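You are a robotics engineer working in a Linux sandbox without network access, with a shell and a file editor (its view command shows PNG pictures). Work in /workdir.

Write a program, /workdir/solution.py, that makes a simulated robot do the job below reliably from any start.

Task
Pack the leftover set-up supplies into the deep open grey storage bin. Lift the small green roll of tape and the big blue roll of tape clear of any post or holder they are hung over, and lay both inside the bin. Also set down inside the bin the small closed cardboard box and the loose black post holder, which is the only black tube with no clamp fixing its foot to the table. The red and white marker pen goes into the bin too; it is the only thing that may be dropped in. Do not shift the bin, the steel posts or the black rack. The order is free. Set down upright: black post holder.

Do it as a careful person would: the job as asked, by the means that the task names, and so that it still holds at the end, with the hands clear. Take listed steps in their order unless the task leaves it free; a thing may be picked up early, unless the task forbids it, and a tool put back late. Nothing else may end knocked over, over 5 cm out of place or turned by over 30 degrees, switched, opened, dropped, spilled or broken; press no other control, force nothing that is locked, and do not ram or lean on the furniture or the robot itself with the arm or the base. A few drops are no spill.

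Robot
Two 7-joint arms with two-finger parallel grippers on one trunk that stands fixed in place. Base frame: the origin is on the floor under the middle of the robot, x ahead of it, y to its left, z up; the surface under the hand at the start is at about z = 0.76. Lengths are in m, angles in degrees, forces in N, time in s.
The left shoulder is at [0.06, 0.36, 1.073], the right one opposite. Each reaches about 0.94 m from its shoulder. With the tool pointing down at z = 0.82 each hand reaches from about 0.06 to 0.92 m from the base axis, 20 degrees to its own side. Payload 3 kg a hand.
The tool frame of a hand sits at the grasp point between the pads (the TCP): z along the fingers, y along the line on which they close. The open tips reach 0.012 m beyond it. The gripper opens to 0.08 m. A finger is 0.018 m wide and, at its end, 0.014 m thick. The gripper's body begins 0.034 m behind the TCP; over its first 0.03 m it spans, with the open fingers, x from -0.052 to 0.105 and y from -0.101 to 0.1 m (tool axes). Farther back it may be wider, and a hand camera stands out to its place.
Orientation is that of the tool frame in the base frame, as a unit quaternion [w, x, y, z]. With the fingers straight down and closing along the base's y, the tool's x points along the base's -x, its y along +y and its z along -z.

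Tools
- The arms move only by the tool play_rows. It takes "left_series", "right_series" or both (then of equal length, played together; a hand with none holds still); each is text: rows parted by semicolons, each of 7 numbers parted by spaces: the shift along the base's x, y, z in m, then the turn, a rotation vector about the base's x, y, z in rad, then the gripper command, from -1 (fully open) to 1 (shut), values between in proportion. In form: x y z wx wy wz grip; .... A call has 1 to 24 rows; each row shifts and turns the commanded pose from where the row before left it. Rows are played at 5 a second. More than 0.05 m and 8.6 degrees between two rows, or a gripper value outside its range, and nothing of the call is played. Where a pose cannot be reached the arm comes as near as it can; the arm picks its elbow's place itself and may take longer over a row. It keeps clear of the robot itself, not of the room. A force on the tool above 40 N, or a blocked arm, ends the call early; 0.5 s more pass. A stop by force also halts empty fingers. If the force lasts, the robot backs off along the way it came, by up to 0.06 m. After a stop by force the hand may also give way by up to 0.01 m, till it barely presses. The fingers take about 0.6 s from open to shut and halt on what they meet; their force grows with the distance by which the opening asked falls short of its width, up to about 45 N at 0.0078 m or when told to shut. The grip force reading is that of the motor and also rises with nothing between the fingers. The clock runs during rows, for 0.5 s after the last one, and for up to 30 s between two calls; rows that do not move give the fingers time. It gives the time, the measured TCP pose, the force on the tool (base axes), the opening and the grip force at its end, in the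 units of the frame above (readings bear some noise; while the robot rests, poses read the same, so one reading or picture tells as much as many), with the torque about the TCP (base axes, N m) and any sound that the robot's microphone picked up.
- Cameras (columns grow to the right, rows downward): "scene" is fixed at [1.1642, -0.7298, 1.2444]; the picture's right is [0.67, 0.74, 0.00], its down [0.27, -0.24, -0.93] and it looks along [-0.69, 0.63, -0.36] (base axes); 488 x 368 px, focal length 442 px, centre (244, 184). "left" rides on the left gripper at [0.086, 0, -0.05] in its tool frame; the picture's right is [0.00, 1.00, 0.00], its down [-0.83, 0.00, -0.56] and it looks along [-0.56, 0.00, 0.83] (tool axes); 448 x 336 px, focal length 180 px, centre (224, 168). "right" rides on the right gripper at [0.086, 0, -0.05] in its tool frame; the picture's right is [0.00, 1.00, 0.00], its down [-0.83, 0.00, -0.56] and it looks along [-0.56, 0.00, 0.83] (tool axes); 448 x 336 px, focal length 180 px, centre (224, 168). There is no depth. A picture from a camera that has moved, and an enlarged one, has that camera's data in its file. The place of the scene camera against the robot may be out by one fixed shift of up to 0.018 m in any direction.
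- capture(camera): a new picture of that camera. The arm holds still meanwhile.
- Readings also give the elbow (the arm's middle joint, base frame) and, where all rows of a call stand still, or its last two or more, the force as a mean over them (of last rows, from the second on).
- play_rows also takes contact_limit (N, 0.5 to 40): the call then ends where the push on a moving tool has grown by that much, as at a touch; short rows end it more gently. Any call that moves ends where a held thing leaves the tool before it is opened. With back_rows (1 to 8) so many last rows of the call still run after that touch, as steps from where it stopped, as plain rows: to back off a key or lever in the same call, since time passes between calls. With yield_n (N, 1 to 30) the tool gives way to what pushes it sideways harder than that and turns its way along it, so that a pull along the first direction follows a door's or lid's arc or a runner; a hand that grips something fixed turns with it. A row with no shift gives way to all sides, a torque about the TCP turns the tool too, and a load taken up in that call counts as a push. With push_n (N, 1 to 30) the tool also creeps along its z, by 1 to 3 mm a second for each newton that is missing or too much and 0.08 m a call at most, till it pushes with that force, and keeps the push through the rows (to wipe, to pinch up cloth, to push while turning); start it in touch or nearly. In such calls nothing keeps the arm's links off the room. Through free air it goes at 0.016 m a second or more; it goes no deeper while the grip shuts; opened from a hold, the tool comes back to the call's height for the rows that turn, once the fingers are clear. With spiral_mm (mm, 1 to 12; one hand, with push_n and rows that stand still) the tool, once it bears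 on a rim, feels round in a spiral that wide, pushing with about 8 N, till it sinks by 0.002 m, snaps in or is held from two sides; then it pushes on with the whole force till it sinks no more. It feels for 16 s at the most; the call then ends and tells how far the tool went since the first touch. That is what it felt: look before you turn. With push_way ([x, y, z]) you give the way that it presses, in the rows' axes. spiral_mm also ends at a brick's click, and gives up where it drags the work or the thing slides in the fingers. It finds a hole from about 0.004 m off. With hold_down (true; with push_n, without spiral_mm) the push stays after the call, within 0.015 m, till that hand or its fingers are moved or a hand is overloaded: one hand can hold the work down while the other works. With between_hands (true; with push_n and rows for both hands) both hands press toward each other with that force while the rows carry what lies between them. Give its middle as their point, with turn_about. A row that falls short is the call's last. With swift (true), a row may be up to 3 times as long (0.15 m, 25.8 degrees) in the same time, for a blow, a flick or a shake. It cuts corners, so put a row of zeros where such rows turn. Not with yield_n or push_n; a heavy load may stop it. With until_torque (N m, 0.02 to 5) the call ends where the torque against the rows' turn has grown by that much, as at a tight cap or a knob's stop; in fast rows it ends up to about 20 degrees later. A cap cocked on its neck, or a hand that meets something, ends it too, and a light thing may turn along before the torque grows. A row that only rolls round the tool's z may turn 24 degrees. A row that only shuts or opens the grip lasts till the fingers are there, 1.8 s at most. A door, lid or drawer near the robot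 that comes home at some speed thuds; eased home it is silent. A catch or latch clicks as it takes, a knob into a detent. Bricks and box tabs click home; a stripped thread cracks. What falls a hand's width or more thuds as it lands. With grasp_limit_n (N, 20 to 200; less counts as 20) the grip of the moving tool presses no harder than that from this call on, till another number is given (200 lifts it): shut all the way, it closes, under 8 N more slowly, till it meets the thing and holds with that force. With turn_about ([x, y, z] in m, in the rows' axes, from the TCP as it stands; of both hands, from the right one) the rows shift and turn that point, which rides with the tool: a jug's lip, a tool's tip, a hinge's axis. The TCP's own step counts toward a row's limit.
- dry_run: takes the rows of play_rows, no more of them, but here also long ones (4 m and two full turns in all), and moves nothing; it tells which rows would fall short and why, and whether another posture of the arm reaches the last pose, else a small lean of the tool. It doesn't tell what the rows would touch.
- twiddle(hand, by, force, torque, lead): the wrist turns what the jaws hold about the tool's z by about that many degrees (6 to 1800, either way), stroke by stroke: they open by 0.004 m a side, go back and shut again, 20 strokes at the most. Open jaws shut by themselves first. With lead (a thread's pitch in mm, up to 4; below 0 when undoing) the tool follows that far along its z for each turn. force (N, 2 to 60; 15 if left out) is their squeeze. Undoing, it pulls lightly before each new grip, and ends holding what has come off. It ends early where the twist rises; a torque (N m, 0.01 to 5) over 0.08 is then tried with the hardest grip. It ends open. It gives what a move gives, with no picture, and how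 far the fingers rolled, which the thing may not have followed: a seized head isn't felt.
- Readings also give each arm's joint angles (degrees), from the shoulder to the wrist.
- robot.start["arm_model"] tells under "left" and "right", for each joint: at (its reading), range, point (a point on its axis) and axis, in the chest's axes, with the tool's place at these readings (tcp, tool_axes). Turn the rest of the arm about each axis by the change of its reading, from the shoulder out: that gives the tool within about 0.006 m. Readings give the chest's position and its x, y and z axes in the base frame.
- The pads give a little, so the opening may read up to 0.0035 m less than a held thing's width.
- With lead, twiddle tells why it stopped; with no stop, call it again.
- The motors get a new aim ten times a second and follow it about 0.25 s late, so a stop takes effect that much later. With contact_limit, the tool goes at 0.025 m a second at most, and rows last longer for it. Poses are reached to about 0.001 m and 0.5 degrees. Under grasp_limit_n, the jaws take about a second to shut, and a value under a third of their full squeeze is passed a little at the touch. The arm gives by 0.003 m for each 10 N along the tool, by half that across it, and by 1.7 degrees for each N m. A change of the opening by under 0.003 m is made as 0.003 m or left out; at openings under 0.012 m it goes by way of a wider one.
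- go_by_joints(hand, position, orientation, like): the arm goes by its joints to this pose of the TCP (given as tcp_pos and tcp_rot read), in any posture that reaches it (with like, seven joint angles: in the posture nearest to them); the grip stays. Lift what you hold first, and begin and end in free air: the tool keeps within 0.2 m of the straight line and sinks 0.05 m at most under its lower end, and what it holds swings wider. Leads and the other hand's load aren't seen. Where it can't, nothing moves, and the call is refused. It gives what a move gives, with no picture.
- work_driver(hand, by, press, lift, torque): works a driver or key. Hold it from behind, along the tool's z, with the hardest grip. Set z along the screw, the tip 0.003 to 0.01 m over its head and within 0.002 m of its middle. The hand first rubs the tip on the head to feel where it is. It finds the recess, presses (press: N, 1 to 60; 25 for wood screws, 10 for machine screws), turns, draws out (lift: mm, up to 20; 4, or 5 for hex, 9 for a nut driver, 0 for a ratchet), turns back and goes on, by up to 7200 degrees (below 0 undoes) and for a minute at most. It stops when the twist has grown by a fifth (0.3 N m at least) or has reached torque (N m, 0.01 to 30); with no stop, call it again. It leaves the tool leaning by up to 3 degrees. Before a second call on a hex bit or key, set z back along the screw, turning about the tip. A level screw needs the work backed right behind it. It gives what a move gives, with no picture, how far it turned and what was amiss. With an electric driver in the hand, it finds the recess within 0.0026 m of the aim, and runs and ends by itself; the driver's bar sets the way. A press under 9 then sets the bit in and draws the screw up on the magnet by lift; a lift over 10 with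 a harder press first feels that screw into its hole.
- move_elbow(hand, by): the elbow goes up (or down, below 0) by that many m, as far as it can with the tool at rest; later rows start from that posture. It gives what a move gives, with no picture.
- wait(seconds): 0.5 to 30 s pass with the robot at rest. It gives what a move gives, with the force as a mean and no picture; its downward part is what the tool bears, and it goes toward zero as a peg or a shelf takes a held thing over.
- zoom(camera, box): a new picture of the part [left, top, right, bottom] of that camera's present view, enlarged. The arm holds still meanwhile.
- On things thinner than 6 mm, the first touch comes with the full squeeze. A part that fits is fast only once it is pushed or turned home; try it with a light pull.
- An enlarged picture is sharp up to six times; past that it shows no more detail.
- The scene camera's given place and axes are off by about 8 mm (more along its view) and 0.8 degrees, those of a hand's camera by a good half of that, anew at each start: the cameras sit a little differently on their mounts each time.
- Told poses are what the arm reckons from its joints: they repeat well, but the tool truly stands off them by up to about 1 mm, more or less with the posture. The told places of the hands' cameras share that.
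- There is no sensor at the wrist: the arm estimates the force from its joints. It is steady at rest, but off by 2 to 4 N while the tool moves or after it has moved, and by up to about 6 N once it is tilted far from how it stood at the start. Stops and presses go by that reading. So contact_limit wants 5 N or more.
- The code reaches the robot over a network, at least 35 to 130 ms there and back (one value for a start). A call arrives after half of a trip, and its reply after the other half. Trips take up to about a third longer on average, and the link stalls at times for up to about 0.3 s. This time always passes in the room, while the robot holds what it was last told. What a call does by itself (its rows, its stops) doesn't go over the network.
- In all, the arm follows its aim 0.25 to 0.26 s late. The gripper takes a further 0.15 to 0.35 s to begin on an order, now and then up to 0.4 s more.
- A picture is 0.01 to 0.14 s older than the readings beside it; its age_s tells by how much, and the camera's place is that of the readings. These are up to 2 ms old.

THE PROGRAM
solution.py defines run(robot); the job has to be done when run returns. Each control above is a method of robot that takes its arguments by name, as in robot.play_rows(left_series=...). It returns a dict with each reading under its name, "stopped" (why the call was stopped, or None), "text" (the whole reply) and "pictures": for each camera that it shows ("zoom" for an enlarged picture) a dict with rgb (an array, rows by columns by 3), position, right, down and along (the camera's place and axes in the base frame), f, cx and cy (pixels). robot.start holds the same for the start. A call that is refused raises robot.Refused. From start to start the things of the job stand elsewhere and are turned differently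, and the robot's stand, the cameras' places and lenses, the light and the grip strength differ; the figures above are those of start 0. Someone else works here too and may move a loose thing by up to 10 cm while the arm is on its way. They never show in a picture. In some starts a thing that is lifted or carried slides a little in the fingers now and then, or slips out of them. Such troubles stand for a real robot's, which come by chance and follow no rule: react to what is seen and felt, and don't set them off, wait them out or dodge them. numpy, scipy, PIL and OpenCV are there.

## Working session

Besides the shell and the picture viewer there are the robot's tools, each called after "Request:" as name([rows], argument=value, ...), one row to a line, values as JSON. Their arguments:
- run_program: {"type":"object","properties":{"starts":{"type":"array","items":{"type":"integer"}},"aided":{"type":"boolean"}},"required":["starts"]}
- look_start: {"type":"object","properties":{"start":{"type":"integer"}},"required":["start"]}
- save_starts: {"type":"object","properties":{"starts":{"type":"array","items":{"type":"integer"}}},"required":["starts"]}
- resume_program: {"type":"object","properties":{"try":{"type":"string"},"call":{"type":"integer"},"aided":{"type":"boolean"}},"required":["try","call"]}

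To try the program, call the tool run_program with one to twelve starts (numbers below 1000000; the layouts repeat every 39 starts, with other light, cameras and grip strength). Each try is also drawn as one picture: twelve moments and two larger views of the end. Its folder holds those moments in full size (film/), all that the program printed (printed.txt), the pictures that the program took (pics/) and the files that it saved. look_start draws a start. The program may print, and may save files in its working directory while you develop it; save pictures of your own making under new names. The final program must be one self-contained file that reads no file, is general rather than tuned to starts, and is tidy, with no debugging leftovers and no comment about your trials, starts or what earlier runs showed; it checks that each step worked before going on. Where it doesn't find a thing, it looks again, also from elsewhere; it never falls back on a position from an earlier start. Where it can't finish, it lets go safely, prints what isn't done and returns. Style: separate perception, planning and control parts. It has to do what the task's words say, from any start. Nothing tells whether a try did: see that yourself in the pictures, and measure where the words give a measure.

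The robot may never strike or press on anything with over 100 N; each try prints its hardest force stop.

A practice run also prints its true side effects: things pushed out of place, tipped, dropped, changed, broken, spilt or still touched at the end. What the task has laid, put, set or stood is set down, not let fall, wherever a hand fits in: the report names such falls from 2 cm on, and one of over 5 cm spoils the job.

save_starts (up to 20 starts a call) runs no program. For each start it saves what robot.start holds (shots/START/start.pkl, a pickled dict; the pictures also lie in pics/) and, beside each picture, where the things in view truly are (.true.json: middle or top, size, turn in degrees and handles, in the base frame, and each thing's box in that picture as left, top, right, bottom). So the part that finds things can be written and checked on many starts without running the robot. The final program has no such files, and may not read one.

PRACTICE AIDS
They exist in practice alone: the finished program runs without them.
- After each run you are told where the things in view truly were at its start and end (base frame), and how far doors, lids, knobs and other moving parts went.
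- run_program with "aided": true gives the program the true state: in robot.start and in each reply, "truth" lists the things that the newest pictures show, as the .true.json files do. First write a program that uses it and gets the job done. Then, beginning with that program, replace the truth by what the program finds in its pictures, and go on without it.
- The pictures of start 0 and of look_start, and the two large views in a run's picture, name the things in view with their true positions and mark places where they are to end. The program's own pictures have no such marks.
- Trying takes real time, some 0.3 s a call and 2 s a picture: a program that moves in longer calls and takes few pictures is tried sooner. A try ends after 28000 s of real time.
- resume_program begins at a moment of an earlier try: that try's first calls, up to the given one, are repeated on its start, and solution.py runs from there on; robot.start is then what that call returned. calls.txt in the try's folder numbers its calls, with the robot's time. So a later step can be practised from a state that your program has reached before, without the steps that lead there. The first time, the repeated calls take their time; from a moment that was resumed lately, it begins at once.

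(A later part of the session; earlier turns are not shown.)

```bash
cd /workdir/dev; cat src/c_view.py src/d_find.py
```

```text
# ======================================================================================
# Perception: pictures, the table and what stands on it
# ======================================================================================

CELL = 0.002
CORNER = np.array([0.2, -0.85])
CELLS = np.stack(np.meshgrid(np.arange(440), np.arange(850), indexing="ij"), -1) * CELL + CORNER
HOLE_PITCH = 0.025


def cell_of(points):
    """Index into a map of the table for each point."""
    index = np.rint((points[..., :2] - CORNER) / CELL).astype(int)
    return index[..., 0].clip(0, CELLS.shape[0] - 1), index[..., 1].clip(0, CELLS.shape[1] - 1)


def disc(radius, cell=CELL):
    reach = np.arange(-round(radius / cell), round(radius / cell) + 1)
    return np.uint8(np.hypot(reach[:, None], reach) < reach[-1] + 0.3)


def blur(image, sigma):
    return cv2.GaussianBlur(image, (0, 0), sigma)


def sample(image, pixels):
    """Bilinear lookup at (column, row) positions of any shape; zero outside the image."""
    flat = pixels.reshape(-1, 2).astype(np.float32)
    padded = np.resize(flat, (len(flat) // 1024 + 1, 1024, 2))
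    values = cv2.remap(image, padded, None, cv2.INTER_LINEAR)
    return values.reshape(-1, *image.shape[2:])[:len(flat)].reshape(pixels.shape[:-1] + image.shape[2:])


class View:
    """A hand camera's picture, with the pose and opening of the hand that took it."""

    def __init__(self, picture, tool, gap):
        axes = np.stack([picture[key] for key in ("right", "down", "along")], 1)
        self.told = self.camera = frame(picture["position"] - TABLE, Rotation.from_matrix(axes).as_matrix())
        self.focal, self.centre = picture["f"], np.array([picture["cx"], picture["cy"]]) - 0.5
        self.rgb, self.tool, self.gap = np.asarray(picture["rgb"], np.float32), tool, gap
        self.log, self.fields = np.log(self.rgb + 12), {}

    def mount(self, error):
        """Correct the camera's pose by a shift and a turn in its own axes."""
        self.camera = self.told @ frame(error[:3], Rotation.from_rotvec(error[3:6]).as_matrix())
        return self

    @property
    def eye(self):
        return self.camera[:3, 3]

    def project(self, points):
        local = (points - self.eye) @ self.camera[:3, :3]
        return local[..., :2] * (self.focal / np.maximum(local[..., 2:], 1e-3)) + self.centre

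    def cast(self, pixels, height=0.0):
        """Where the rays through these pixels meet a level plane."""
        rays = vec(*((pixels - self.centre) / self.focal).T, 1) @ self.camera[:3, :3].T
        return self.eye + rays * ((height - self.eye[2]) / rays[..., 2:])

    @cached_property
    def unmasked(self):
        """One wherever the picture is not covered by the hand itself."""
        mask = np.ones(self.rgb.shape[:2], np.float32)
        near = self.gap / 2
        parts = [grid([-.022, .022], [-.2, .2], [-.033, -.06])]
        for sign in (-1, 1):
            pad = grid([-.0115, .0115], sign * np.array([near - .001, near + .016]), [.0135, -.012])
            link = np.hstack([grid([-.012, .012], sign * np.array([near + .006, near + .018]), [-.002]),
                              grid([-.013, .013], sign * np.array([near + .014, near + .036]), [-.034])])
            parts += [pad, link]
        for corners in parts:
            outline = self.project(carry(self.tool, vec(*corners))).clip(-9999, 9999)
            cv2.fillConvexPoly(mask, cv2.convexHull(outline.astype(np.int32)), 0)
        return mask

    @cached_property
    def colours(self):
        return colour_maps(self)

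    def edge_field(self, sigma):
        if sigma not in self.fields:
            self.fields[sigma] = edge_field(self.log, sigma, 0.025 / sigma)
        return self.fields[sigma]

    @cached_property
    def smooth(self):
        return blur(self.log, max(0.3, 0.4 * self.focal * CELL / self.eye[2]))

    def from_above(self):
        """The picture laid onto the table plane, and where it is valid."""
        pixels = self.project(vec(*np.moveaxis(CELLS, -1, 0), 0))
        valid = (sample(self.unmasked, pixels) > 0.99) & (norm(CELLS - self.eye[:2]) < 1.5 * self.eye[2])
        return sample(self.smooth, pixels), valid

    @cached_property
    def holes(self):
        """Pixels of the table's screw holes: dark dots with an even surround."""
        image, valid = self.from_above()
        grey = image.mean(2)
        dots, smooth = blur(grey, 2.5) - blur(grey, 0.9), blur(grey, 0.8)
        peaks = (dots == cv2.dilate(dots, disc(0.008))) & (dots > 0.035)
        i, j = np.nonzero(peaks & ndimage.binary_erosion(valid, iterations=7))
        around = np.radians(np.arange(0, 360, 22.5))
        ring = sample(smooth, vec(j[:, None] + 5 * np.cos(around), i[:, None] + 5 * np.sin(around)))
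        keep = (ring.std(1) < 0.09) & (ring.min(1) > smooth[i, j] + 0.05)
        i, j = i[keep], j[keep]
        offsets = [(low - high) / (2 * (low + high - 2 * dots[i, j]) - 1e-9)
                   for low, high in ((dots[i - 1, j], dots[i + 1, j]), (dots[i, j - 1], dots[i, j + 1]))]
        return self.project(vec(*(CELLS[i, j] + CELL * vec(*offsets)).T, 0))

    @cached_property
    def table_holes(self):
        """Places of the holes that lie on the lattice and have neighbours on it."""
        holes = self.cast(self.holes)
        holes = holes[norm(wrap(holes[:, :2] - lattice_phase(holes), HOLE_PITCH)) < 0.004]
        return holes[(np.abs(norm(holes[:, None] - holes) - 0.03) < 0.009).sum(1) >= 2]

    @cached_property
    def bare(self):
        """Map of where the picture shows bare table: like the surround of a hole close by."""
        image, valid = self.from_above()
        if len(self.table_holes) < 5:
            return np.zeros(valid.shape, bool)
        others = np.ones(valid.shape, bool)
        others[cell_of(self.table_holes)] = False
        distance, nearest = ndimage.distance_transform_edt(others, sampling=CELL, return_indices=True)
        colour = cv2.medianBlur(image, 5)
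        surround = cv2.medianBlur((image * 40).astype(np.uint8), 9)[tuple(nearest)] / 40
        alike = np.abs(colour - surround).max(2) < 0.2
        return valid & (distance < 0.021) & (alike | (distance < 0.007))

    def shadow(self, things):
        """Map of the table that these things, given as shapes and poses, cover in the picture."""
        covered = np.zeros(CELLS.shape[:2], np.uint8)
        for shape, pose in things:
            corners = carry(pose, shape.corners)
            drop = np.maximum(self.eye[2] - corners[:, 2:], 0.01)
            spots = (self.eye + (corners - self.eye) * self.eye[2] / drop)[:, :2]
            cv2.fillConvexPoly(covered, cv2.convexHull(np.int32((spots - CORNER)[:, ::-1] / CELL + 0.5)), 1)
        return covered


def lattice_waves(points):
    return np.exp(2j * np.pi * points[..., :2] / HOLE_PITCH)


def lattice_phase(points):
    return np.angle(lattice_waves(points).sum(-2)) * HOLE_PITCH / (2 * np.pi)


def calibrate(views):
    """A camera's mounting error: the one that lays the holes of all views onto one lattice."""
    views = [view for view in views if len(view.holes) > 20]
    spread = np.repeat([0.006, 0.01], 3)

    def holes(error):
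        return [view.mount(error).cast(view.holes) for view in views]

    def misfit(error, shared):
        spots = [np.vstack(holes(error))] if shared else holes(error)
        apart = [wrap(spot[:, :2] - lattice_phase(spot), HOLE_PITCH).ravel() / 0.001 for spot in spots]
        return np.r_[np.concatenate(apart), 2 * error / spread]

    def agreement(error):
        return np.abs(lattice_waves(np.vstack(holes(error))).mean(0)).mean() - 0.005 * np.sum((error / spread) ** 2)

    def refine(error, shared):
        return least_squares(misfit, error, args=(shared,), loss="soft_l1", x_scale=spread, max_nfev=30).x

    if not views:
        return np.zeros(6)
    error = refine(np.zeros(6), False)
    steps = np.arange(-0.015, 0.016, 0.003)
    error = refine(max(error + vec(*grid(steps, steps, 0, 0, 0, 0)), key=agreement), True)
    for view in views:
        view.mount(error)
    return error


def table_edge(views):
    """How far ahead the table begins: at its first row of holes."""
    ahead = np.sort(np.concatenate([view.table_holes[:, 0] for view in views]))
    return ahead[5] if len(ahead) > 50 else CORNER[0]


class Clutter:
    """Everything else on the table. Space is free along each sight line to bare table, and
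    where nothing but a known thing was ever seen through it."""

    FREE, SEEN, STRANGE = 1, 2, 4
    LEVELS = np.arange(0, 0.2, 0.005)

    def __init__(self):
        self.marks = np.zeros((len(self.LEVELS), *CELLS.shape[:2]), np.uint8)
        self.edge, self.known = CORNER[0], None

    def add(self, view, things):
        valid, shadow = view.from_above()[1], view.shadow(things)
        strange = valid & ~view.bare & (cv2.dilate(shadow, disc(0.008)) == 0)
        marks = np.uint8(self.FREE * (view.bare & (shadow == 0)) + self.SEEN * valid + self.STRANGE * strange)
        for layer, level in zip(self.marks, self.LEVELS[self.LEVELS < view.eye[2] - 0.02]):
            scale = view.eye[2] / (view.eye[2] - level)
            row, column = (view.eye[:2] - CORNER) / CELL * (1 - scale)
            layer |= cv2.warpAffine(marks, np.array([[scale, 0, column], [0, scale, row]]),
                                    marks.shape[::-1], flags=cv2.INTER_NEAREST | cv2.WARP_INVERSE_MAP)
        self.known = None

    def heights(self):
        """Upper bound on the height of what stands on each cell."""
        if self.known is None:
            self.known = np.zeros(CELLS.shape[:2], np.float32)
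            standing = np.uint8(CELLS[..., 0] > self.edge + 0.02)
            on_table = standing.copy()
            for layer, level in zip(self.marks, self.LEVELS):
                solid = np.uint8((layer == 0) | (layer == self.SEEN + self.STRANGE)) & on_table
                standing = cv2.morphologyEx(solid & cv2.dilate(standing, disc(0.002)), cv2.MORPH_OPEN, disc(0.002))
                self.known[standing > 0] = level + self.LEVELS[1]
        return self.known
# ======================================================================================
# Perception: finding a thing and fitting its model to the pictures' edges
# ======================================================================================

def ramp(values, low, high):
    return np.clip((values - low) / (high - low), 0, 1)


def colour_maps(view):
    """For each kind of surface, how much each pixel looks like it."""
    red, green, blue = cv2.split(blur(view.log, 0.7))
    light = (red + green + blue) / 3
    rows, columns = np.indices(light.shape)
    bare = view.bare[cell_of(view.cast(vec(columns.ravel(), rows.ravel())))].reshape(light.shape)
    shade = (np.median(light[bare]) if bare.any() else np.percentile(light, 70)) - light
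    solid, black = 1.0 - bare, ramp(shade, 0.5, 0.9)
    reddish = ramp(np.minimum(red - green, red - blue + 0.25), 0.2, 0.45)
    maps = dict(solid=solid, black=black, red=reddish, white=(1 - reddish) * (1 - black),
                card=solid * (1 - ramp(shade, 0.9, 1.3)) * (1 - ramp(green - np.maximum(red, blue), 0.1, 0.2)),
                blue=solid * ramp(blue - red, 0.1, 0.35),
                green=ramp(np.minimum(green - red, 2 * green - red - blue), 0.08, 0.25))
    return {name: image.astype(np.float32) for name, image in maps.items()}


def edge_field(image, sigma, floor):
    """For each pixel, how clearly an edge runs there: cosine and sine of twice its normal's angle."""
    down, right = np.gradient(blur(image, sigma), axis=(0, 1))
    xx, xy, yy = (blur(dot(a, b), 0.7) for a, b in ((right, right), (right, down), (down, down)))
    return np.dstack([xx - yy, 2 * xy]) / (xx + yy + floor ** 2)[..., None]


def double_angle(normals):
    x, y = np.moveaxis(unit(normals), -1, 0)
    return vec(x * x - y * y, 2 * x * y)


class Finder:
    """Finds things in views that show one state of the room; covers are (shape, pose) that may hide them."""

    PAD = 40

    def __init__(self, views, covers=()):
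        self.views, self.covers, self.planes = views, covers, {}

    def plane(self, height, colour=None):
        """The views' mean edge field, or colour, on a level plane; a map of every second cell."""
        key = round(height, 3), colour
        if key not in self.planes:
            cells = CELLS[::2, ::2] if colour else CELLS
            total, weight = 0, 0.7 if len(self.views) > 2 else 0.01
            for view in self.views:
                pixels = view.project(vec(cells[..., 0], cells[..., 1], height))
                valid = (sample(view.unmasked, pixels) > 0.99) & (norm(cells - view.eye[:2]) < 1.5 * view.eye[2])
                valid = cv2.erode(valid.astype(np.float32), np.ones((3, 3)))[..., None]
                if colour:
                    image = sample(view.colours[colour], pixels)[..., None]
                else:
                    image = edge_field(sample(view.smooth, pixels), 0.7, 0.03)
                total, weight = total + image * valid, weight + valid
            image = total / weight
            self.planes[key] = [np.pad(c if colour else blur(c, 0.7)[::2, ::2], self.PAD) for c in np.moveaxis(image, -1, 0)]
        return self.planes[key]

    def guesses(self, shape, lie, area, count):
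        """Poses where the thing, seen from above in one of its rests, matches best."""
        resting, period = lie
        edges = move_edges(resting, shape.edges(resting, 10 * UP))
        edges = edges[(np.abs(edges[:, 1, 2]) < 0.3) & (edges[:, 0, 2] > 0.4 * edges[:, 0, 2].max())]
        rows, columns = np.nonzero(area[::2, ::2])
        top, left, height, width = rows.min(), columns.min(), np.ptp(rows) + 1, np.ptp(columns) + 1
        step = np.degrees(0.005 / norm(edges[:, 0, :2]).max())
        best, best_yaw = np.full((height, width), -9.0), np.zeros((height, width))
        for yaw in np.arange(0, period or 1, step):
            pose = frame(rotation=turned(yaw))
            turned_edges = move_edges(pose, edges)
            normals = double_angle(vec(turned_edges[:, 1, 0], -turned_edges[:, 1, 1]))
            terms = [(point, None, normal / len(edges)) for point, normal in zip(turned_edges[:, 0], normals)]
            terms += [(point, colour, [0.6 / len(points) / len(shape.paint)])
                      for colour, points in shape.paint for point in carry(pose @ resting, points)]
            score = np.zeros((height, width), np.float32)
            for point, colour, weights in terms:
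                row, column = np.rint(point[:2] / (2 * CELL)).astype(int) + (top, left) + self.PAD
                level = round(point[2] / 0.008) * 0.008 if colour else round(point[2] / 0.002) * 0.002
                for image, weight in zip(self.plane(level, colour), weights):
                    score += np.float32(weight) * image[row:row + height, column:column + width]
            best_yaw[score > best] = yaw
            best = np.maximum(best, score)
        peaks = (best == ndimage.maximum_filter(best, 7)) & area[::2, ::2][top:top + height, left:left + width]
        ranked = np.argwhere(peaks)[np.argsort(-best[peaks])[:count]]
        return [frame((*CELLS[2 * (i + top), 2 * (j + left)], 0), turned(best_yaw[i, j])) @ resting for i, j in ranked]

    def in_sight(self, view, points):
        seen = sample(view.unmasked, view.project(points)) > 0.99
        for shape, pose in self.covers:
            seen &= ~shape.hides(carry(inverse(pose), points), carry(inverse(pose), view.eye[None])[0])
        return seen

    def outlines(self, shape, pose):
        """Each view that shows the thing, with the edges that it shows and its pixels to the metre."""
        for view in self.views:
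            edges = shape.edges(pose, view.eye)
            seen = self.in_sight(view, carry(pose, edges[:, 0]))
            if seen.sum() > 0.15 * len(edges) and norm(pose[:2, 3] - view.eye[:2]) < 1.5 * view.eye[2]:
                yield view, edges[seen], view.focal / norm(pose[:3, 3] - view.eye)

    def match(self, shape, pose, variants=None, slack=0.0006):
        """How well the pictures show the thing at a pose, or at each of many variants of it."""
        poses = pose if variants is None else variants
        total, count = np.zeros(poses.shape[:-2]), 20
        for view, edges, scale in self.outlines(shape, pose):
            sigma = max(0.6, slack * scale)
            pixels = view.project(carry(poses, edges[:, 0]))
            along = view.project(carry(poses, edges[:, 0] + 0.001 * edges[:, 1])) - pixels
            fits = -dot(sample(view.edge_field(round(sigma, 1)), pixels), double_angle(along)).mean(-1)
            for colour, points in shape.paint:
                shown = self.in_sight(view, carry(pose, points))
                if shown.any():
                    fits += 0.6 / len(shape.paint) * sample(view.colours[colour], view.project(carry(poses, points[shown]))).mean(-1)
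            total, count = total + fits * len(edges), count + len(edges)
        return total / count

    def fit(self, shape, pose, freedom, reach=0.005):
        """Move the model onto the edges in the pictures. Each row of freedom is a shift and
        a turn about the thing's origin that it may make, as large as is to be expected."""
        moved = np.zeros(len(freedom))
        for span in (reach, 0.6 * reach, 0.002, 0.001):
            parts = [self.crossings(*outline, pose, freedom, span) for outline in self.outlines(shape, pose)]
            if not parts:
                break
            offsets, strengths, slopes = map(np.vstack, zip(*parts))
            step = np.zeros(len(freedom))
            for width in np.repeat([0.5, 0.35, 0.25], 3):
                weights = strengths * np.exp(-0.5 * ((offsets - (slopes @ step)[:, None]) / width) ** 2)
                target = dot(weights, offsets) / (weights.sum(1) + 1e-9)
                trust = slopes.T * weights.sum(1) / (weights.sum(1) + 0.3)
                step = np.linalg.solve(trust @ slopes + np.eye(len(step)), trust @ target - moved)
            moved += step
            pose = nudged(pose, step @ freedom)
        return pose

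    @staticmethod
    def crossings(view, edges, scale, pose, freedom, span):
        """Picture edges across each model edge: their offsets and strengths, and how the model's
        edge moves with each freedom; offsets are in units of the span that was searched."""
        span = max(span * scale, 2.0)
        pixels = view.project(carry(pose, edges[:, 0]))
        along = unit(view.project(carry(pose, edges[:, 0] + 0.001 * edges[:, 1])) - pixels)
        across = along[:, ::-1] * (1, -1)
        offsets = np.linspace(-1, 1, 41)
        lines = pixels[:, None] + span * offsets[:, None] * across[:, None]
        image, half = blur(view.log, max(0.6, span / 12)), max(0.6, span / 12) * across[:, None]
        beside = lines + np.linspace(-0.002, 0.002, 5)[:, None, None, None] * scale * along[:, None]
        contrast = norm((sample(image, beside + half) - sample(image, beside - half)).mean(0))
        peaks = (contrast == ndimage.maximum_filter1d(contrast, 7, axis=1)) & (np.abs(offsets) < 1)
        strengths = peaks * contrast ** 2 / (contrast ** 2 + 0.08 ** 2)
        slopes = dot(view.project(carry(nudged(pose, 0.01 * freedom), edges[:, 0])) - pixels, across).T
        return np.broadcast_to(offsets, strengths.shape), strengths, slopes / 0.01 / span

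    def best_fit(self, shape, guesses, freedom, reach=0.005):
        poses = [self.fit(shape, pose, freedom, reach) for pose in guesses]
        return max((Sighting(pose, float(self.match(shape, pose))) for pose in poses), key=lambda found: found.match)

    def search(self, shape, area, rests):
        """The best pose within an area."""
        return self.best_fit(shape, [pose for lie in rests for pose in self.guesses(shape, lie, area, 3)], ON_TOP)

    def hunt(self, shape, pose, freedom):
        """The best pose close to an expected one, within about twice each freedom."""
        scatter = np.random.default_rng(0).normal(size=(1500, len(freedom))) @ freedom
        variants = nudged(pose, scatter)
        guesses = [pose]
        for guess in variants[np.argsort(-self.match(shape, pose, variants, 0.0025))[:4]]:
            close = nudged(guess, 0.25 * scatter[:300])
            guesses.append(close[np.argmax(self.match(shape, guess, close, 0.0012))])
        return self.best_fit(shape, guesses, freedom, 0.003)

    def spin(self, shape, pose, freedom):
        """The best pose with any turn about the thing's own z axis."""
        poses = pose @ frame(rotation=turned(np.arange(0, 360, 15)))
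        ranked = np.argsort([-self.match(shape, guess, slack=0.001) for guess in poses])
        return self.best_fit(shape, poses[ranked[:4]], freedom, 0.003)


@dataclass
class Sighting:
    pose: np.ndarray
    match: float


ON_TOP = np.diag([0.01, 0.01, 0, 0, 0, 0.2])[[0, 1, 5]]
LOOSE = np.diag([0.006, 0.006, 0.005, 0.12, 0.12, 0.12])
```

```bash
cd /workdir/dev; cat src/e_scene.py src/f_kin.py
```

```text
# ======================================================================================
# Perception: what is known about the room
# ======================================================================================

SUPPLIES = GREEN, HOLDER, BLUE, BOX, MARKER
WORK_AREA = (CELLS[..., 0] > 0.34) & (CELLS[..., 0] < 0.96) & (np.abs(CELLS[..., 1]) < 0.72)
GOOD_MATCH = {BIN: 0.9, BLUE: 0.8, GREEN: 0.7, BOX: 0.7, HOLDER: 0.7, MARKER: 0.8}


class Scene:
    """Where the bin and the supplies are, and what else stands on the table. doubts holds,
    for each thing whose place is not sure, the point at which to look for it first."""

    def __init__(self):
        self.poses, self.doubts, self.clutter = {}, {}, Clutter()

    def things(self):
        return list(self.poses.items())

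    def in_bin(self, shape):
        """Whether all of a thing lies within the bin's walls."""
        if shape not in self.poses or BIN not in self.poses:
            return False
        corners = carry(inverse(self.poses[BIN]) @ self.poses[shape], shape.corners)
        return bool((np.abs(corners) < (0.08, 0.122, 0.125)).all())

    def packed(self, shape):
        return self.in_bin(shape) and shape not in self.doubts and (shape is not HOLDER or self.poses[shape][2, 2] > 0.98)

    def finder(self, views, shape):
        return Finder(views, [(other, pose) for other, pose in self.things() if other in (BIN, BOX) and other is not shape])

    def survey(self, views):
        """Find everything in the first views of the table."""
        finder = Finder(views)
        for shape in (BIN, *SUPPLIES):
            rests = shape.rests[-1:] if shape is GREEN else shape.rests[:1]
            self.accept(shape, finder.search(shape, WORK_AREA & ~self.taken(shape), rests))
        self.clutter.edge = table_edge(views)
        self.note_clutter(views)

    def note_clutter(self, views):
        for view in views:
            self.clutter.add(view, self.things())

    def accept(self, shape, found):
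        """Take a sighting for true if it matches well; tells whether it does."""
        if found.match < GOOD_MATCH[shape]:
            return False
        self.poses[shape] = found.pose
        self.doubts.pop(shape, None)
        if shape is GREEN and POST not in self.poses and 12 < slant(found.pose[:3, 2]) < 30 and not self.in_bin(GREEN):
            self.poses[POST] = post_of(found.pose)
        return True

    def taken(self, shape):
        """Map of where other things stand; the holder and a tape may stand one within the other."""
        taken = np.zeros(CELLS.shape[:2], np.uint8)
        for other, pose in self.things():
            if other is not shape and {other, shape} - {HOLDER, BLUE, GREEN, POST}:
                cv2.fillConvexPoly(taken, cv2.convexHull(np.int32(cell_of(carry(pose, other.corners))).T[:, ::-1].copy()), 1)
        return taken > 0

    def hung(self, shape):
        pose = self.poses[shape]
        return shape is GREEN and POST in self.poses and norm((pose - self.poses[POST])[:2, 3]) < 0.02

    def confirm(self, shape, views):
        """Fit a thing where it is thought to be."""
        finder, pose = self.finder(views, shape), self.poses[shape]
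        lies_flat = abs(carry(pose, shape.corners)[:, 2].min()) < 0.002 and not self.hung(shape)
        freedom = ON_TOP if lies_flat else LOOSE
        found = finder.best_fit(shape, [pose], freedom)
        return finder.spin(shape, found.pose, freedom) if shape is HOLDER and lies_flat and pose[2, 2] > 0.9 else found

    def seek(self, shape, views, around):
        """The best sighting near a point: at rest on the table, or else aslant or on top of something."""
        finder, near = self.finder(views, shape), WORK_AREA & (norm(CELLS - around[:2]) < 0.22)
        found = finder.search(shape, near & ~self.taken(shape), shape.rests)
        if found.match > 1 or shape is BIN:
            return found
        raised = [(shifted(pose, rise * UP), period) for rise in (0.004, 0.016, 0.03) for pose, period in shape.rests]
        guesses = [finder.best_fit(shape, finder.guesses(shape, lie, near, 2), 2 * LOOSE) for lie in raised]
        guesses = sorted([found, *guesses], key=lambda guess: -guess.match)[:3]
        return max([found, *[finder.hunt(shape, guess.pose, 2 * LOOSE) for guess in guesses]], key=lambda guess: guess.match)

    def update(self, shape, views, around):
        """Find a thing in new views, where it was or else near a point; tells whether it was found."""
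        if shape in self.poses and self.accept(shape, self.confirm(shape, views)):
            return True
        return self.accept(shape, self.seek(shape, views, around))

    def settle(self, shape, views):
        """Find a thing that has just been let go in the bin, and see that the others there have stayed."""
        freedom = LOOSE * ((4, 4, 2, 1.5, 1.5, 1.5) if shape is MARKER else (1, 1, 0.5, 0.5, 0.5, 1))
        self.accept(shape, self.finder(views, shape).hunt(shape, self.poses[shape], freedom))
        for other in (BIN, *filter(self.packed, SUPPLIES)):
            if other is not shape and not self.accept(other, self.confirm(other, views)):
                self.doubts[other] = self.poses[other][:3, 3]


def post_of(tape_pose):
    """The steel post hardly shows, but a tape that hangs aslant has it against its raised side."""
    downhill = unit(tape_pose[:3, 2] * np.sign(tape_pose[2, 2]) * (1, 1, 0))
    return frame(tape_pose[:3, 3] * (1, 1, 0) - 0.006 * downhill)


def in_hand(shape, view, held):
    """Find a held thing between the fingers; the pose is given and returned in the tool's axes."""
    for scale in (1, 3):
        spread = np.diag([0.005 * scale, 0.001, 0.004 * scale, 0.03, 0.15 * scale, 0.03])
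        freedom = (spread.reshape(6, 2, 3) @ view.tool[:3, :3].T).reshape(6, 6)
        found = Finder([view]).hunt(shape, view.tool @ held, freedom)
        if found.match > GOOD_MATCH[shape]:
            return inverse(view.tool) @ found.pose
    return None


# ======================================================================================
# Planning: how an arm stands
# ======================================================================================

@dataclass
class Posture:
    """spare: reach left over; bend: angle between forearm and tool; roll: last joint, from
    mid-range; room: distance from where the pillar may stand."""
    spare: np.ndarray
    bend: np.ndarray
    roll: np.ndarray
    elbow: np.ndarray
    room: np.ndarray

    def strain(self):
        """Nothing for an easy posture, infinite for one that the arm cannot take."""
        able = (self.spare > 0.012) & (self.bend > 14) & (np.abs(self.roll) < 152)
        strain = 1 - ramp(self.spare, 0.012, 0.04) + 1 - ramp(self.bend, 14, 28) + ramp(np.abs(self.roll), 130, 152)
        return np.where(able, strain + 3 * (1 - ramp(self.room, -0.02, 0.025)), np.inf)


class Kinematics:
    """One arm with its elbow up. The right elbow points inward, away from the pillar that stands
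    before the table's right corner."""

    def __init__(self, start, hand):
        self.model = model = {key: np.array(value) for key, value in start["arm_model"][hand].items()}
        self.side, self.elbow_heading = SIDE[hand], {"left": None, "right": 35.0}[hand]
        self.points = points = model["point"] + start["chest position"] - TABLE
        self.tool = frame(model["tcp"] + start["chest position"] - TABLE, model["tool_axes"].T)
        self.shoulder = points[1]
        self.upper, self.fore = norm(points[3] - points[1]), norm(points[5] - points[3])
        self.crook = np.arccos(abs(model["axis"][4] @ unit(points[5] - points[3])))
        self.upper_crook = np.arccos(abs(model["axis"][2] @ unit(points[3] - points[1])))
        to_tool = self.tool[:3, 3] - points[5]
        self.length = abs(to_tool @ model["axis"][6])
        self.offset = np.sqrt(to_tool @ to_tool - self.length ** 2)
        self.roll_middle = model["range"][6].mean()
        self.pillar = np.array([(0.175, -1.0), (0.455, -0.44)])

    def set_table_edge(self, edge):
        self.pillar[:, 0] = edge - 0.19, edge - 0.1

    def posture(self, poses):
        """How the arm stands at each of these tool poses."""
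        x, y, z, position = np.moveaxis(poses[..., :3, :], -1, 0)
        flange = position - self.length * z - self.shoulder
        forearm, swivel = unit(flange * (1, 1, 0)), 0.0
        for _ in range(8):
            outward = unit(forearm - dot(forearm, z)[..., None] * z)
            wrist = flange - self.offset * outward
            span, along = norm(wrist)[..., None], unit(wrist)
            corner = np.arccos(np.clip((span ** 2 + self.fore ** 2 - self.upper ** 2) / (2 * span * self.fore), -1, 0.9999))
            middle, radius = span - self.fore * np.cos(corner), self.fore * np.sin(corner)
            leftward = unit(np.cross(UP, along))
            upward = np.cross(along, leftward)
            if self.elbow_heading is not None:
                aside = turned(self.elbow_heading)[:, 1:2]
                upper_arm = along / np.tan(np.arctan2(radius, middle) + self.upper_crook) + np.cos(swivel) * upward
                sine = -(upper_arm @ aside) / (leftward @ aside)
                swivel = np.arcsin(np.clip(sine, -0.5, 0.5))
            across = np.cos(swivel) * upward + np.sin(swivel) * leftward
            forearm = np.cos(corner + self.crook) * along - np.sin(corner + self.crook) * across
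        roll = -self.side * heading(vec(-dot(outward, x), dot(outward, y)))
        elbow = middle * along + radius * across
        balls = np.stack([elbow + 0.06 * np.cross(along, across), (elbow + wrist) / 2, wrist, flange])[..., :2] + self.shoulder[:2]
        room = norm(balls - balls.clip(*self.pillar)).T - (0.06, 0.075, 0.085, 0.085)
        return Posture(spare=self.upper + self.fore - span[..., 0], bend=np.degrees(np.arccos(dot(forearm, z).clip(-1, 1))),
                       roll=wrap(roll - self.roll_middle), elbow=self.shoulder + elbow, room=room.min(-1))

    def bearing(self, pose):
        return heading(pose[..., :3, 3] - self.shoulder)

    def joints(self, pose):
        """Joint angles for one tool pose."""
        posture, inward = self.posture(pose), -self.side * self.bearing(pose)
        first = inward if self.elbow_heading is None else self.elbow_heading
        seed = np.array([first, 25, inward - first, 100, 0, posture.bend, posture.roll + self.roll_middle])

        def misfit(angles):
            turns = unit(self.model["axis"]) * np.radians(angles - self.model["at"])[:, None]
            links = [np.eye(4)]
            for point, rotation in zip(self.points, Rotation.from_rotvec(turns).as_matrix()):
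                links.append(links[-1] @ frame(point - rotation @ point, rotation))
            elbow = carry(links[3], self.points[3:4])[0]
            return np.r_[(links[7] @ self.tool - pose)[:3].ravel(), 0.3 * (elbow - posture.elbow),
                         4e-4 * (angles[0] - first), 2e-5 * (angles - seed)]

        low, high = self.model["range"].T
        return least_squares(misfit, np.clip(seed, low + 1, high - 1), bounds=(low, high), x_scale=30, max_nfev=60).x

    def route(self, start, goal):
        """Waypoints from start to goal, the hand turning the way that the last joint allows."""
        first, last = angles_of(start), angles_of(goal)
        turn = self.side * (self.posture(goal).roll - self.posture(start).roll) + self.bearing(goal) - self.bearing(start)
        last[0] = first[0] + turn + wrap(last[0] - first[0] - turn)
        count = 4 * int(max(norm(goal[:3, 3] - start[:3, 3]) / 0.22, abs(last[0] - first[0]) / 90) + 1) + 1
        path = frame(np.linspace(start[:3, 3], goal[:3, 3], count), aim(*np.linspace(first, last, count).T))
        shortfall = np.maximum(0.03 - self.posture(path).spare, 0)
        path = shifted(path, unit((self.shoulder - path[:, :3, 3]) * (1, 1, 0)) * shortfall[:, None])
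        wanted = min(0.015, self.posture(start).room, self.posture(goal).room) - 0.002
        detour = np.zeros(count)
        for _ in range(8):
            detour += 0.03 * (self.posture(shifted(path, vec(0, detour, 0))).room < wanted)
        detour = ndimage.maximum_filter1d(detour, 3)
        keep = (np.arange(count) % 4 == 0) | (detour > 0)
        return [*shifted(path, vec(0, detour, 0))[1:-1][keep[1:-1]], goal]
```

```bash
cd /workdir/dev; cat src/g_plan.py
```

```text
# ======================================================================================
# Planning: room on the table, grips and places
# ======================================================================================

OPEN = 0.08
RELEASE = 0.009
DRAG_GAP = 0.016
CRUISE = 0.23
ABOVE_ALL = 0.14
CAMERA_AT = np.array([0.086, 0, -0.05])
UNPROVEN_COST = 8
STACKING_COST = 12
REGRIP_COST = 25


class Terrain:
    """Heights around a level origin, in its axes, on a grid of 1 mm."""

    HALF = 450

    def __init__(self, origin, things, clutter=None, without=None):
        self.origin, self.grown = origin, {}
        axis = np.arange(-self.HALF, self.HALF) / 1000
        self.heights = np.zeros((len(axis), len(axis)), np.float32)
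        if clutter is not None:
            self.heights.flat = clutter.heights()[cell_of(carry(origin, vec(*grid(axis, axis, 0))))]
        skins = {shape: carry(inverse(origin) @ pose, shape.skin) for shape, pose in things}
        for skin in skins.values():
            footprint = cv2.convexHull(np.int32(np.rint(skin[:, 1::-1] * 1000) + self.HALF))
            cv2.fillConvexPoly(self.heights, footprint, 0)
            cv2.polylines(self.heights, [footprint], True, 0, 12)
        skins.pop(without, None)
        for skin in skins.values():
            skin = skin[np.abs(skin[:, :2]).max(1) < axis[-1]]
            np.maximum.at(self.heights.ravel(), self.index(skin + self.HALF / 1000), np.float32(skin[:, 2]))
        self.heights[self.heights > BIN_FLOOR + 0.001] += 0.0015

    def index(self, points):
        return np.rint(points[..., :2] * 1000).astype(np.int32) @ np.int32([2 * self.HALF, 1])

    def depths(self, points, spots, margin):
        """How far under the surface each of a body's points lies, with the body over each spot."""
        if margin not in self.grown:
            self.grown[margin] = cv2.dilate(self.heights, disc(margin, 0.001)).ravel()
        cells = self.index(spots + self.HALF / 1000)[:, None] + self.index(points)
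        return self.grown[margin].take(cells, mode="clip") - np.float32(points[:, 2])

    def lowest(self, points, spots, margin):
        """For each spot, how low a body made of these points can be brought straight down over it."""
        return self.depths(points, spots, margin).max(1)

    def blocks(self, tool, gap, margin):
        """The share of the hand that cannot come straight down with it to this pose."""
        points = carry(inverse(self.origin) @ tool, hand_points(round(gap, 3)))
        return np.mean(self.depths(points, np.zeros((1, 2)), margin) > -0.0005)

    def room(self, spots):
        """Distance from each spot to the nearest thing."""
        return ndimage.distance_transform_edt(self.heights == 0).take(self.index(spots + self.HALF / 1000)) / 1000


def opening_for(width):
    return min(width + 0.02, OPEN)


def grips(shape, pose):
    """Tool poses that hold a thing, each with the width between the pads and a cost."""
    level = shape.level(pose)

    def around(direction, position, rotation):
        return frame(pose[:3, 3], level.T @ turned(heading(direction))) @ frame(position, rotation)

    if shape is GREEN:
        yaw, tilt = grid(np.arange(0, 360, 15), [16, 8, 24, 0])
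        return around(level[2], (0, 0, 0.01), aim(yaw, tilt)), 0.062, np.abs(tilt - 12) / 40
    if shape is BLUE:
        yaw, side, tilt = grid(np.arange(0, 360, 15), [-1, 1], [14, 22, 4])
        position = turned(yaw)[..., 1] * 0.047 * side[:, None] + 0.012 * UP
        return around(level[2], position, aim(yaw, tilt)), 0.018, np.abs(tilt - 14) / 40
    if shape is MARKER:
        yaw, along, tilt, roll = grid([0, 180], [0, -0.015, 0.015, -0.03, 0.03], [0, 12, 25, 35], [0, -10, 10])
        position = vec(along, 0, 0.005 + tilt / 1e4 * (tilt < 30) + np.abs(roll) / 3300)
        cost = np.abs(along) / 0.02 + tilt / 20 + np.abs(roll) / 6
        return around(pose[:3, 2], position, aim(yaw, tilt, roll)), 0.0166, cost
    if shape is BOX:
        corners = BOX.corners @ (level @ pose[:3, :3]).T
        edge = max((corners[4] - corners[0], corners[2] - corners[0]), key=lambda e: norm(e[:2]))
        half = (corners @ turned(heading(edge))).max(0)
        yaw, along, tilt = grid([0, 90, 180, 270], [0, -0.012, 0.012, -0.024, 0.024], [14, 4, 22, 32, 42])
        width = 2 * np.where(yaw % 180, half[0], half[1])
        position = turned(yaw)[..., 0] * along[:, None] + (half[2] - 0.006) * UP
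        cost = np.where(width < 0.07, np.abs(along) / 0.03 + np.abs(tilt - 14) / 20, np.inf)
        return around(edge, position, aim(yaw, tilt)), width, cost
    if slant(pose[:3, 2]) > 45:
        along, tilt = grid([0, -0.006], [48, 42, 54])
        position = pose[:3, 3] + along[:, None] * pose[:3, 2] + 0.005 * UP
        return frame(position, aim(heading(pose[:3, 2]), tilt)), 0.0244, np.abs(tilt - 48) / 20
    yaw, tilt = grid([0, 180, 90, 270, -15, 15, 165, 195], [12, 5, 20])
    over_knob = yaw % 180 == 90
    cost = np.abs(wrap(yaw, 90)) / 30 + np.abs(tilt - 12) / 30
    return pose @ frame(vec(0.007 * over_knob, 0, 0.026), aim(yaw, tilt)), np.where(over_knob, 0.039, 0.0244), cost


@dataclass
class Pick:
    cost: float = np.inf
    hand: str = None
    tool: np.ndarray = None
    width: float = 0.0
    cramped: bool = True


@dataclass
class Drag:
    cost: float = np.inf
    hand: str = None
    tool: np.ndarray = None
    shift: np.ndarray = None


@dataclass
class Place:
    """Where the tool lets go, and where the thing comes to rest."""
    cost: float = np.inf
    tool: np.ndarray = None
    rest: np.ndarray = None


def cheapest(*options):
    return min(options, key=lambda option: option.cost)


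class Placing:
    """Ways to set down a thing that is held as it is, with the tool at the given pose.
    hardship gives a cost for tool poses."""

    LEANS = {HOLDER: ([0], [0]), BOX: ([-6, 0, 6], [-16, -8, 0, 8, 16]), MARKER: ([-12, 0, 12], [0]),
             BLUE: ([-8, 0, 8, 16], [-18, -9, 0, 9, 18]), GREEN: ([-8, 0, 8, 16], [-27, -18, -9, 0, 9, 18, 27])}

    def __init__(self, shape, pose, tool, width, terrain, hardship):
        self.shape, self.held, self.terrain, self.hardship = shape, inverse(tool) @ pose, terrain, hardship
        self.level = angles_of(frame(rotation=shape.level(pose) @ tool[:3, :3])) * (0, 1, 1)
        self.hand = hand_points(round(width + RELEASE, 3)) - self.held[:3, 3]
        self.body = shape.probes @ self.held[:3, :3].T

    def in_bin(self):
        """The hand fits into the bin only lengthwise; the pen is let go across it."""
        yaws = np.add.outer([0, 180], [-9, 0, 9]).ravel() + 90 * (self.shape is MARKER)
        spots = vec(*grid(np.arange(-0.056, 0.057, 0.004), np.arange(-0.096, 0.097, 0.004)))
        place = self.best(yaws, self.LEANS[self.shape], spots, self.slot)
        for step in (1.0, 0.5) if place.tool is not None else ():
            tool = inverse(self.terrain.origin) @ place.tool
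            yaw, tilt, roll = angles_of(tool) - self.level
            leans = [np.unique(np.clip(angle + step * np.array([-4, 0, 4]), min(span), max(span)).round(1))
                     for angle, span in zip((tilt, roll), self.LEANS[self.shape])]
            spots = (tool @ self.held)[:2, 3].round(3) + 0.002 * step * vec(*grid(range(-3, 4), range(-3, 4)))
            place = cheapest(place, self.best(yaw + step * np.array([-4, 0, 4]), leans, spots, self.slot))
        return place

    def slot(self, spots, body):
        """The tapes lie one within the other at the back, so that holder and box have the front."""
        across, along = np.abs(spots[:, 0]), spots[:, 1]
        if self.shape is HOLDER:
            beside = np.where(spots[:, 0] > 0, across + body[:, 0].min(), across - body[:, 0].max())
            return np.maximum(0.033 - beside, 0) / 0.004 + np.abs(along + 0.07) / 0.01
        if self.shape is BOX:
            return np.abs(across - 0.02) / 0.02 + np.abs(along + 0.06) / 0.03
        if self.shape is MARKER:
            return across / 0.03 + np.abs(along - 0.042) / 0.01
        return np.maximum(across - 0.009, 0) / 0.0015 + np.maximum(0.033 - along, 0) / 0.003

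    def on_table(self, edge):
        """A roomy place on the table, not far from the bin."""
        spots = vec(*grid(*[np.arange(-0.3, 0.31, 0.02)] * 2))
        room = self.terrain.room(spots)
        free = (room > 0.03) & (carry(self.terrain.origin, vec(*spots.T, 0))[:, 0] > edge + 0.05)
        costs = 6 * ramp(room, 0.12, 0.03) + norm(spots) / 0.2
        return self.best(np.arange(0, 360, 30), ([0], [0]), spots[free], lambda *_: costs[free])

    def best(self, yaws, leans, spots, wish):
        """The best place with one of these yaws and leans of the hand, on one of these spots."""
        options = [option for yaw in yaws for option in self.options(yaw, leans, spots, wish)]
        tools, rests, costs = map(np.concatenate, zip(*options))
        possible = np.isfinite(costs)
        if not possible.any():
            return Place()
        tools, rests = self.terrain.origin @ tools[possible], self.terrain.origin @ rests[possible]
        costs = costs[possible] + self.hardship(tools)
        return cheapest(Place(), Place(costs.min(), tools[costs.argmin()], rests[costs.argmin()]))

    def options(self, yaw, leans, spots, wish):
        """Tool poses, resting poses and costs on the best spots, for each lean."""
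        flat, lowest = aim(yaw, *self.level[1:]), self.terrain.lowest
        height, cost = self.resting(self.body @ flat.T, spots)
        cost = cost + wish(spots, self.body @ flat.T)
        best = np.argsort(cost)[:min(120, np.isfinite(cost).sum())]
        spots, height, cost = spots[best], height[best], cost[best]
        for tilt, roll in zip(*grid(*leans)):
            rotation = aim(*self.level + (yaw, tilt, roll))
            hand = self.hand @ rotation.T
            hand = hand[hand[:, 2] < 0.14]
            touch = lowest(self.body @ rotation.T, spots, 0.002)
            stop = np.maximum(lowest(hand, spots, 0.002) + 0.001, touch)
            tight = ramp(lowest(hand, spots, 0.004) - stop, 0, 0.02)
            yield (frame(vec(*spots.T, stop) - rotation @ self.held[:3, 3], rotation),
                   frame(vec(*spots.T, height), flat @ self.held[:3, :3]),
                   cost + self.fall_cost(stop - height, stop - touch) + tight + (abs(tilt) + abs(roll)) / 40)

    def resting(self, body, spots):
        """Height of the thing's middle at rest on each spot, and a cost for lying on or close to others."""
        height, roomy = self.terrain.lowest(body, spots, 0.002), self.terrain.lowest(body, spots, 0.005)
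        raised = height + body[:, 2].min() - BIN_FLOOR
        if self.shape is MARKER:
            return height, np.where(raised < 0.056, (roomy > height + 0.01) + raised / 0.03, np.inf)
        stacked = np.where((raised < 0.056) & (self.shape is not HOLDER), STACKING_COST + raised / 0.01, np.inf)
        return height, np.where(raised < 0.002, 1.5 * (roomy > height + 0.002), stacked)

    def fall_cost(self, sinking, drop):
        """sinking: how far the thing's middle comes down once let go; drop: how far before it touches."""
        if self.shape is MARKER:
            return sinking / 0.03
        if self.shape is HOLDER:
            return np.where(drop < 0.002, 0, np.inf)
        cost = (np.maximum(sinking, 0) + drop) / 0.01 + np.maximum(sinking - 0.02, 0) / 0.004
        return np.where(sinking < 0.04, cost, np.inf)


class Planner:
    def __init__(self, scene, arms):
        self.scene, self.arms, self.failures = scene, arms, []

    def hardship(self, hand, tools):
        """Strain of the arm at these poses and above them, and a cost for repeating what has failed."""
        posture = self.arms[hand].posture
        cost = np.maximum(posture(tools).strain(), posture(at_height(tools, CRUISE)).strain())
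        return cost + sum(4 * (np.abs((tools - failed) * (1, 1, 1, 40)).max((-1, -2)) < 0.15) for failed in self.failures)

    def placing(self, hand, shape, pose, tool, width):
        terrain = Terrain(self.scene.poses[BIN], self.scene.things(), self.scene.clutter, shape)
        return Placing(shape, pose, tool, width, terrain, partial(self.hardship, hand))

    def picks(self, shape, pose):
        """All grips that the hands can take. The clutter's heights are only an upper bound, so
        a grip that reaches a little way into them is dear, but not ruled out."""
        origin, things = frame(pose[:3, 3] * (1, 1, 0)), {**self.scene.poses, shape: pose}.items()
        known, others = Terrain(origin, things), Terrain(origin, things, self.scene.clutter, shape)
        tools, widths, costs = grips(shape, pose)
        widths = np.broadcast_to(widths, costs.shape)
        costs = {hand: costs + np.abs(angles_of(tools)[:, 2]) / 10 + self.hardship(hand, tools) for hand in self.arms}
        for index in np.flatnonzero(np.isfinite(np.minimum(*costs.values()))):
            tool, gap = tools[index], opening_for(widths[index])
            blocked = np.array([others.blocks(tool, gap, margin) for margin in (0.004, 0.007, 0.012, 0.02)])
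            if blocked[0] < 0.15 and not known.blocks(tool, gap, 0.002):
                tight = UNPROVEN_COST * (blocked[0] > 0) + 30 * blocked[0] + 0.6 * np.count_nonzero(blocked)
                yield from (Pick(costs[hand][index] + tight, hand, tool, widths[index], blocked[0] > 0) for hand in self.arms)

    def pick(self, shape):
        """The hand and grip with which a thing is best picked up and then set down in the bin."""
        pose, best, tried = self.scene.poses[shape], Pick(), {}
        for pick in sorted(self.picks(shape, pose), key=lambda option: option.cost):
            if pick.cost + 1 >= best.cost:
                break
            held = inverse(pick.tool) @ pose
            key = pick.hand, *np.rint(held[:3, 3] / 0.002), *np.rint(np.abs(held[:3, 2]) * 20)
            if key not in tried:
                tried[key] = self.placing(pick.hand, shape, pose, pick.tool, pick.width).in_bin().cost
            pick.cost += min(tried[key], REGRIP_COST)
            best = cheapest(best, pick)
        return best

    def drag(self, shape):
        """How the fingertips, pressed on top of a thing that is hemmed in, draw it into the open."""
        pose, best = self.scene.poses[shape], Drag()
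        terrain = Terrain(frame(pose[:3, 3] * (1, 1, 0)), self.scene.things(), self.scene.clutter, shape)
        body = shape.probes @ pose[:3, :3].T
        way, length = grid(np.arange(0, 360, 15), [0.03, 0.05, 0.07, 0.1])
        shifts = turned(way)[..., 0] * length[:, None]
        rubs = np.max([terrain.lowest(body, part * shifts[:, :2], 0.002) for part in (0.3, 0.6, 1)], 0) > pose[2, 3] + 0.003
        costs = 20 * ramp(terrain.room(shifts[:, :2]), 0.13, 0.03) + length / 0.03
        costs[rubs | (pose[0, 3] + shifts[:, 0] < self.scene.clutter.edge + 0.04)] = np.inf
        shift = shifts[costs.argmin()]
        yaw, tilt = grid(np.arange(0, 360, 15), [0, 10, -10])
        for tool, lean in zip(frame(pose[:3, 3] + UP * (body[:, 2].max() + 0.015), aim(yaw, tilt)), np.abs(tilt)):
            ends = np.stack([tool, shifted(tool, shift)])
            tight = [any(terrain.blocks(end, DRAG_GAP, margin) for end in ends) for margin in (0.004, 0.012, 0.02)]
            for hand in () if tight[0] else self.arms:
                cost = costs.min() + sum(tight) + lean / 10 + self.hardship(hand, ends).max()
                best = cheapest(best, Drag(cost, hand, tool, shift))
        return best

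    def views(self, hand, point, start):
        """Three tool poses from which the hand's camera sees a point on the table from different sides."""
        yaw, tilt, standoff = grid(np.arange(0, 360, 20), [8, 18, 28], [0.13, 0.08, 0.03, -0.03, -0.1])
        rotation = aim(yaw, tilt)
        position = point - turned(yaw)[..., 0] * standoff[:, None] - rotation @ CAMERA_AT
        tools = frame(vec(position[:, 0], position[:, 1], CRUISE), rotation)
        posture = self.arms[hand].posture(tools)
        costs = posture.strain() + (0.13 - standoff) / 0.05 + np.abs(tilt - 18) / 40
        chosen = []
        while len(chosen) < 3 and np.isfinite(costs).any():
            chosen.append(costs.argmin())
            costs = costs + 6 * ramp(np.abs(wrap(yaw - yaw[chosen[-1]])), 115, 40)
        return tools[sorted(chosen, key=lambda index: posture.roll[index], reverse=bool(self.arms[hand].posture(start).roll > 0))]
```

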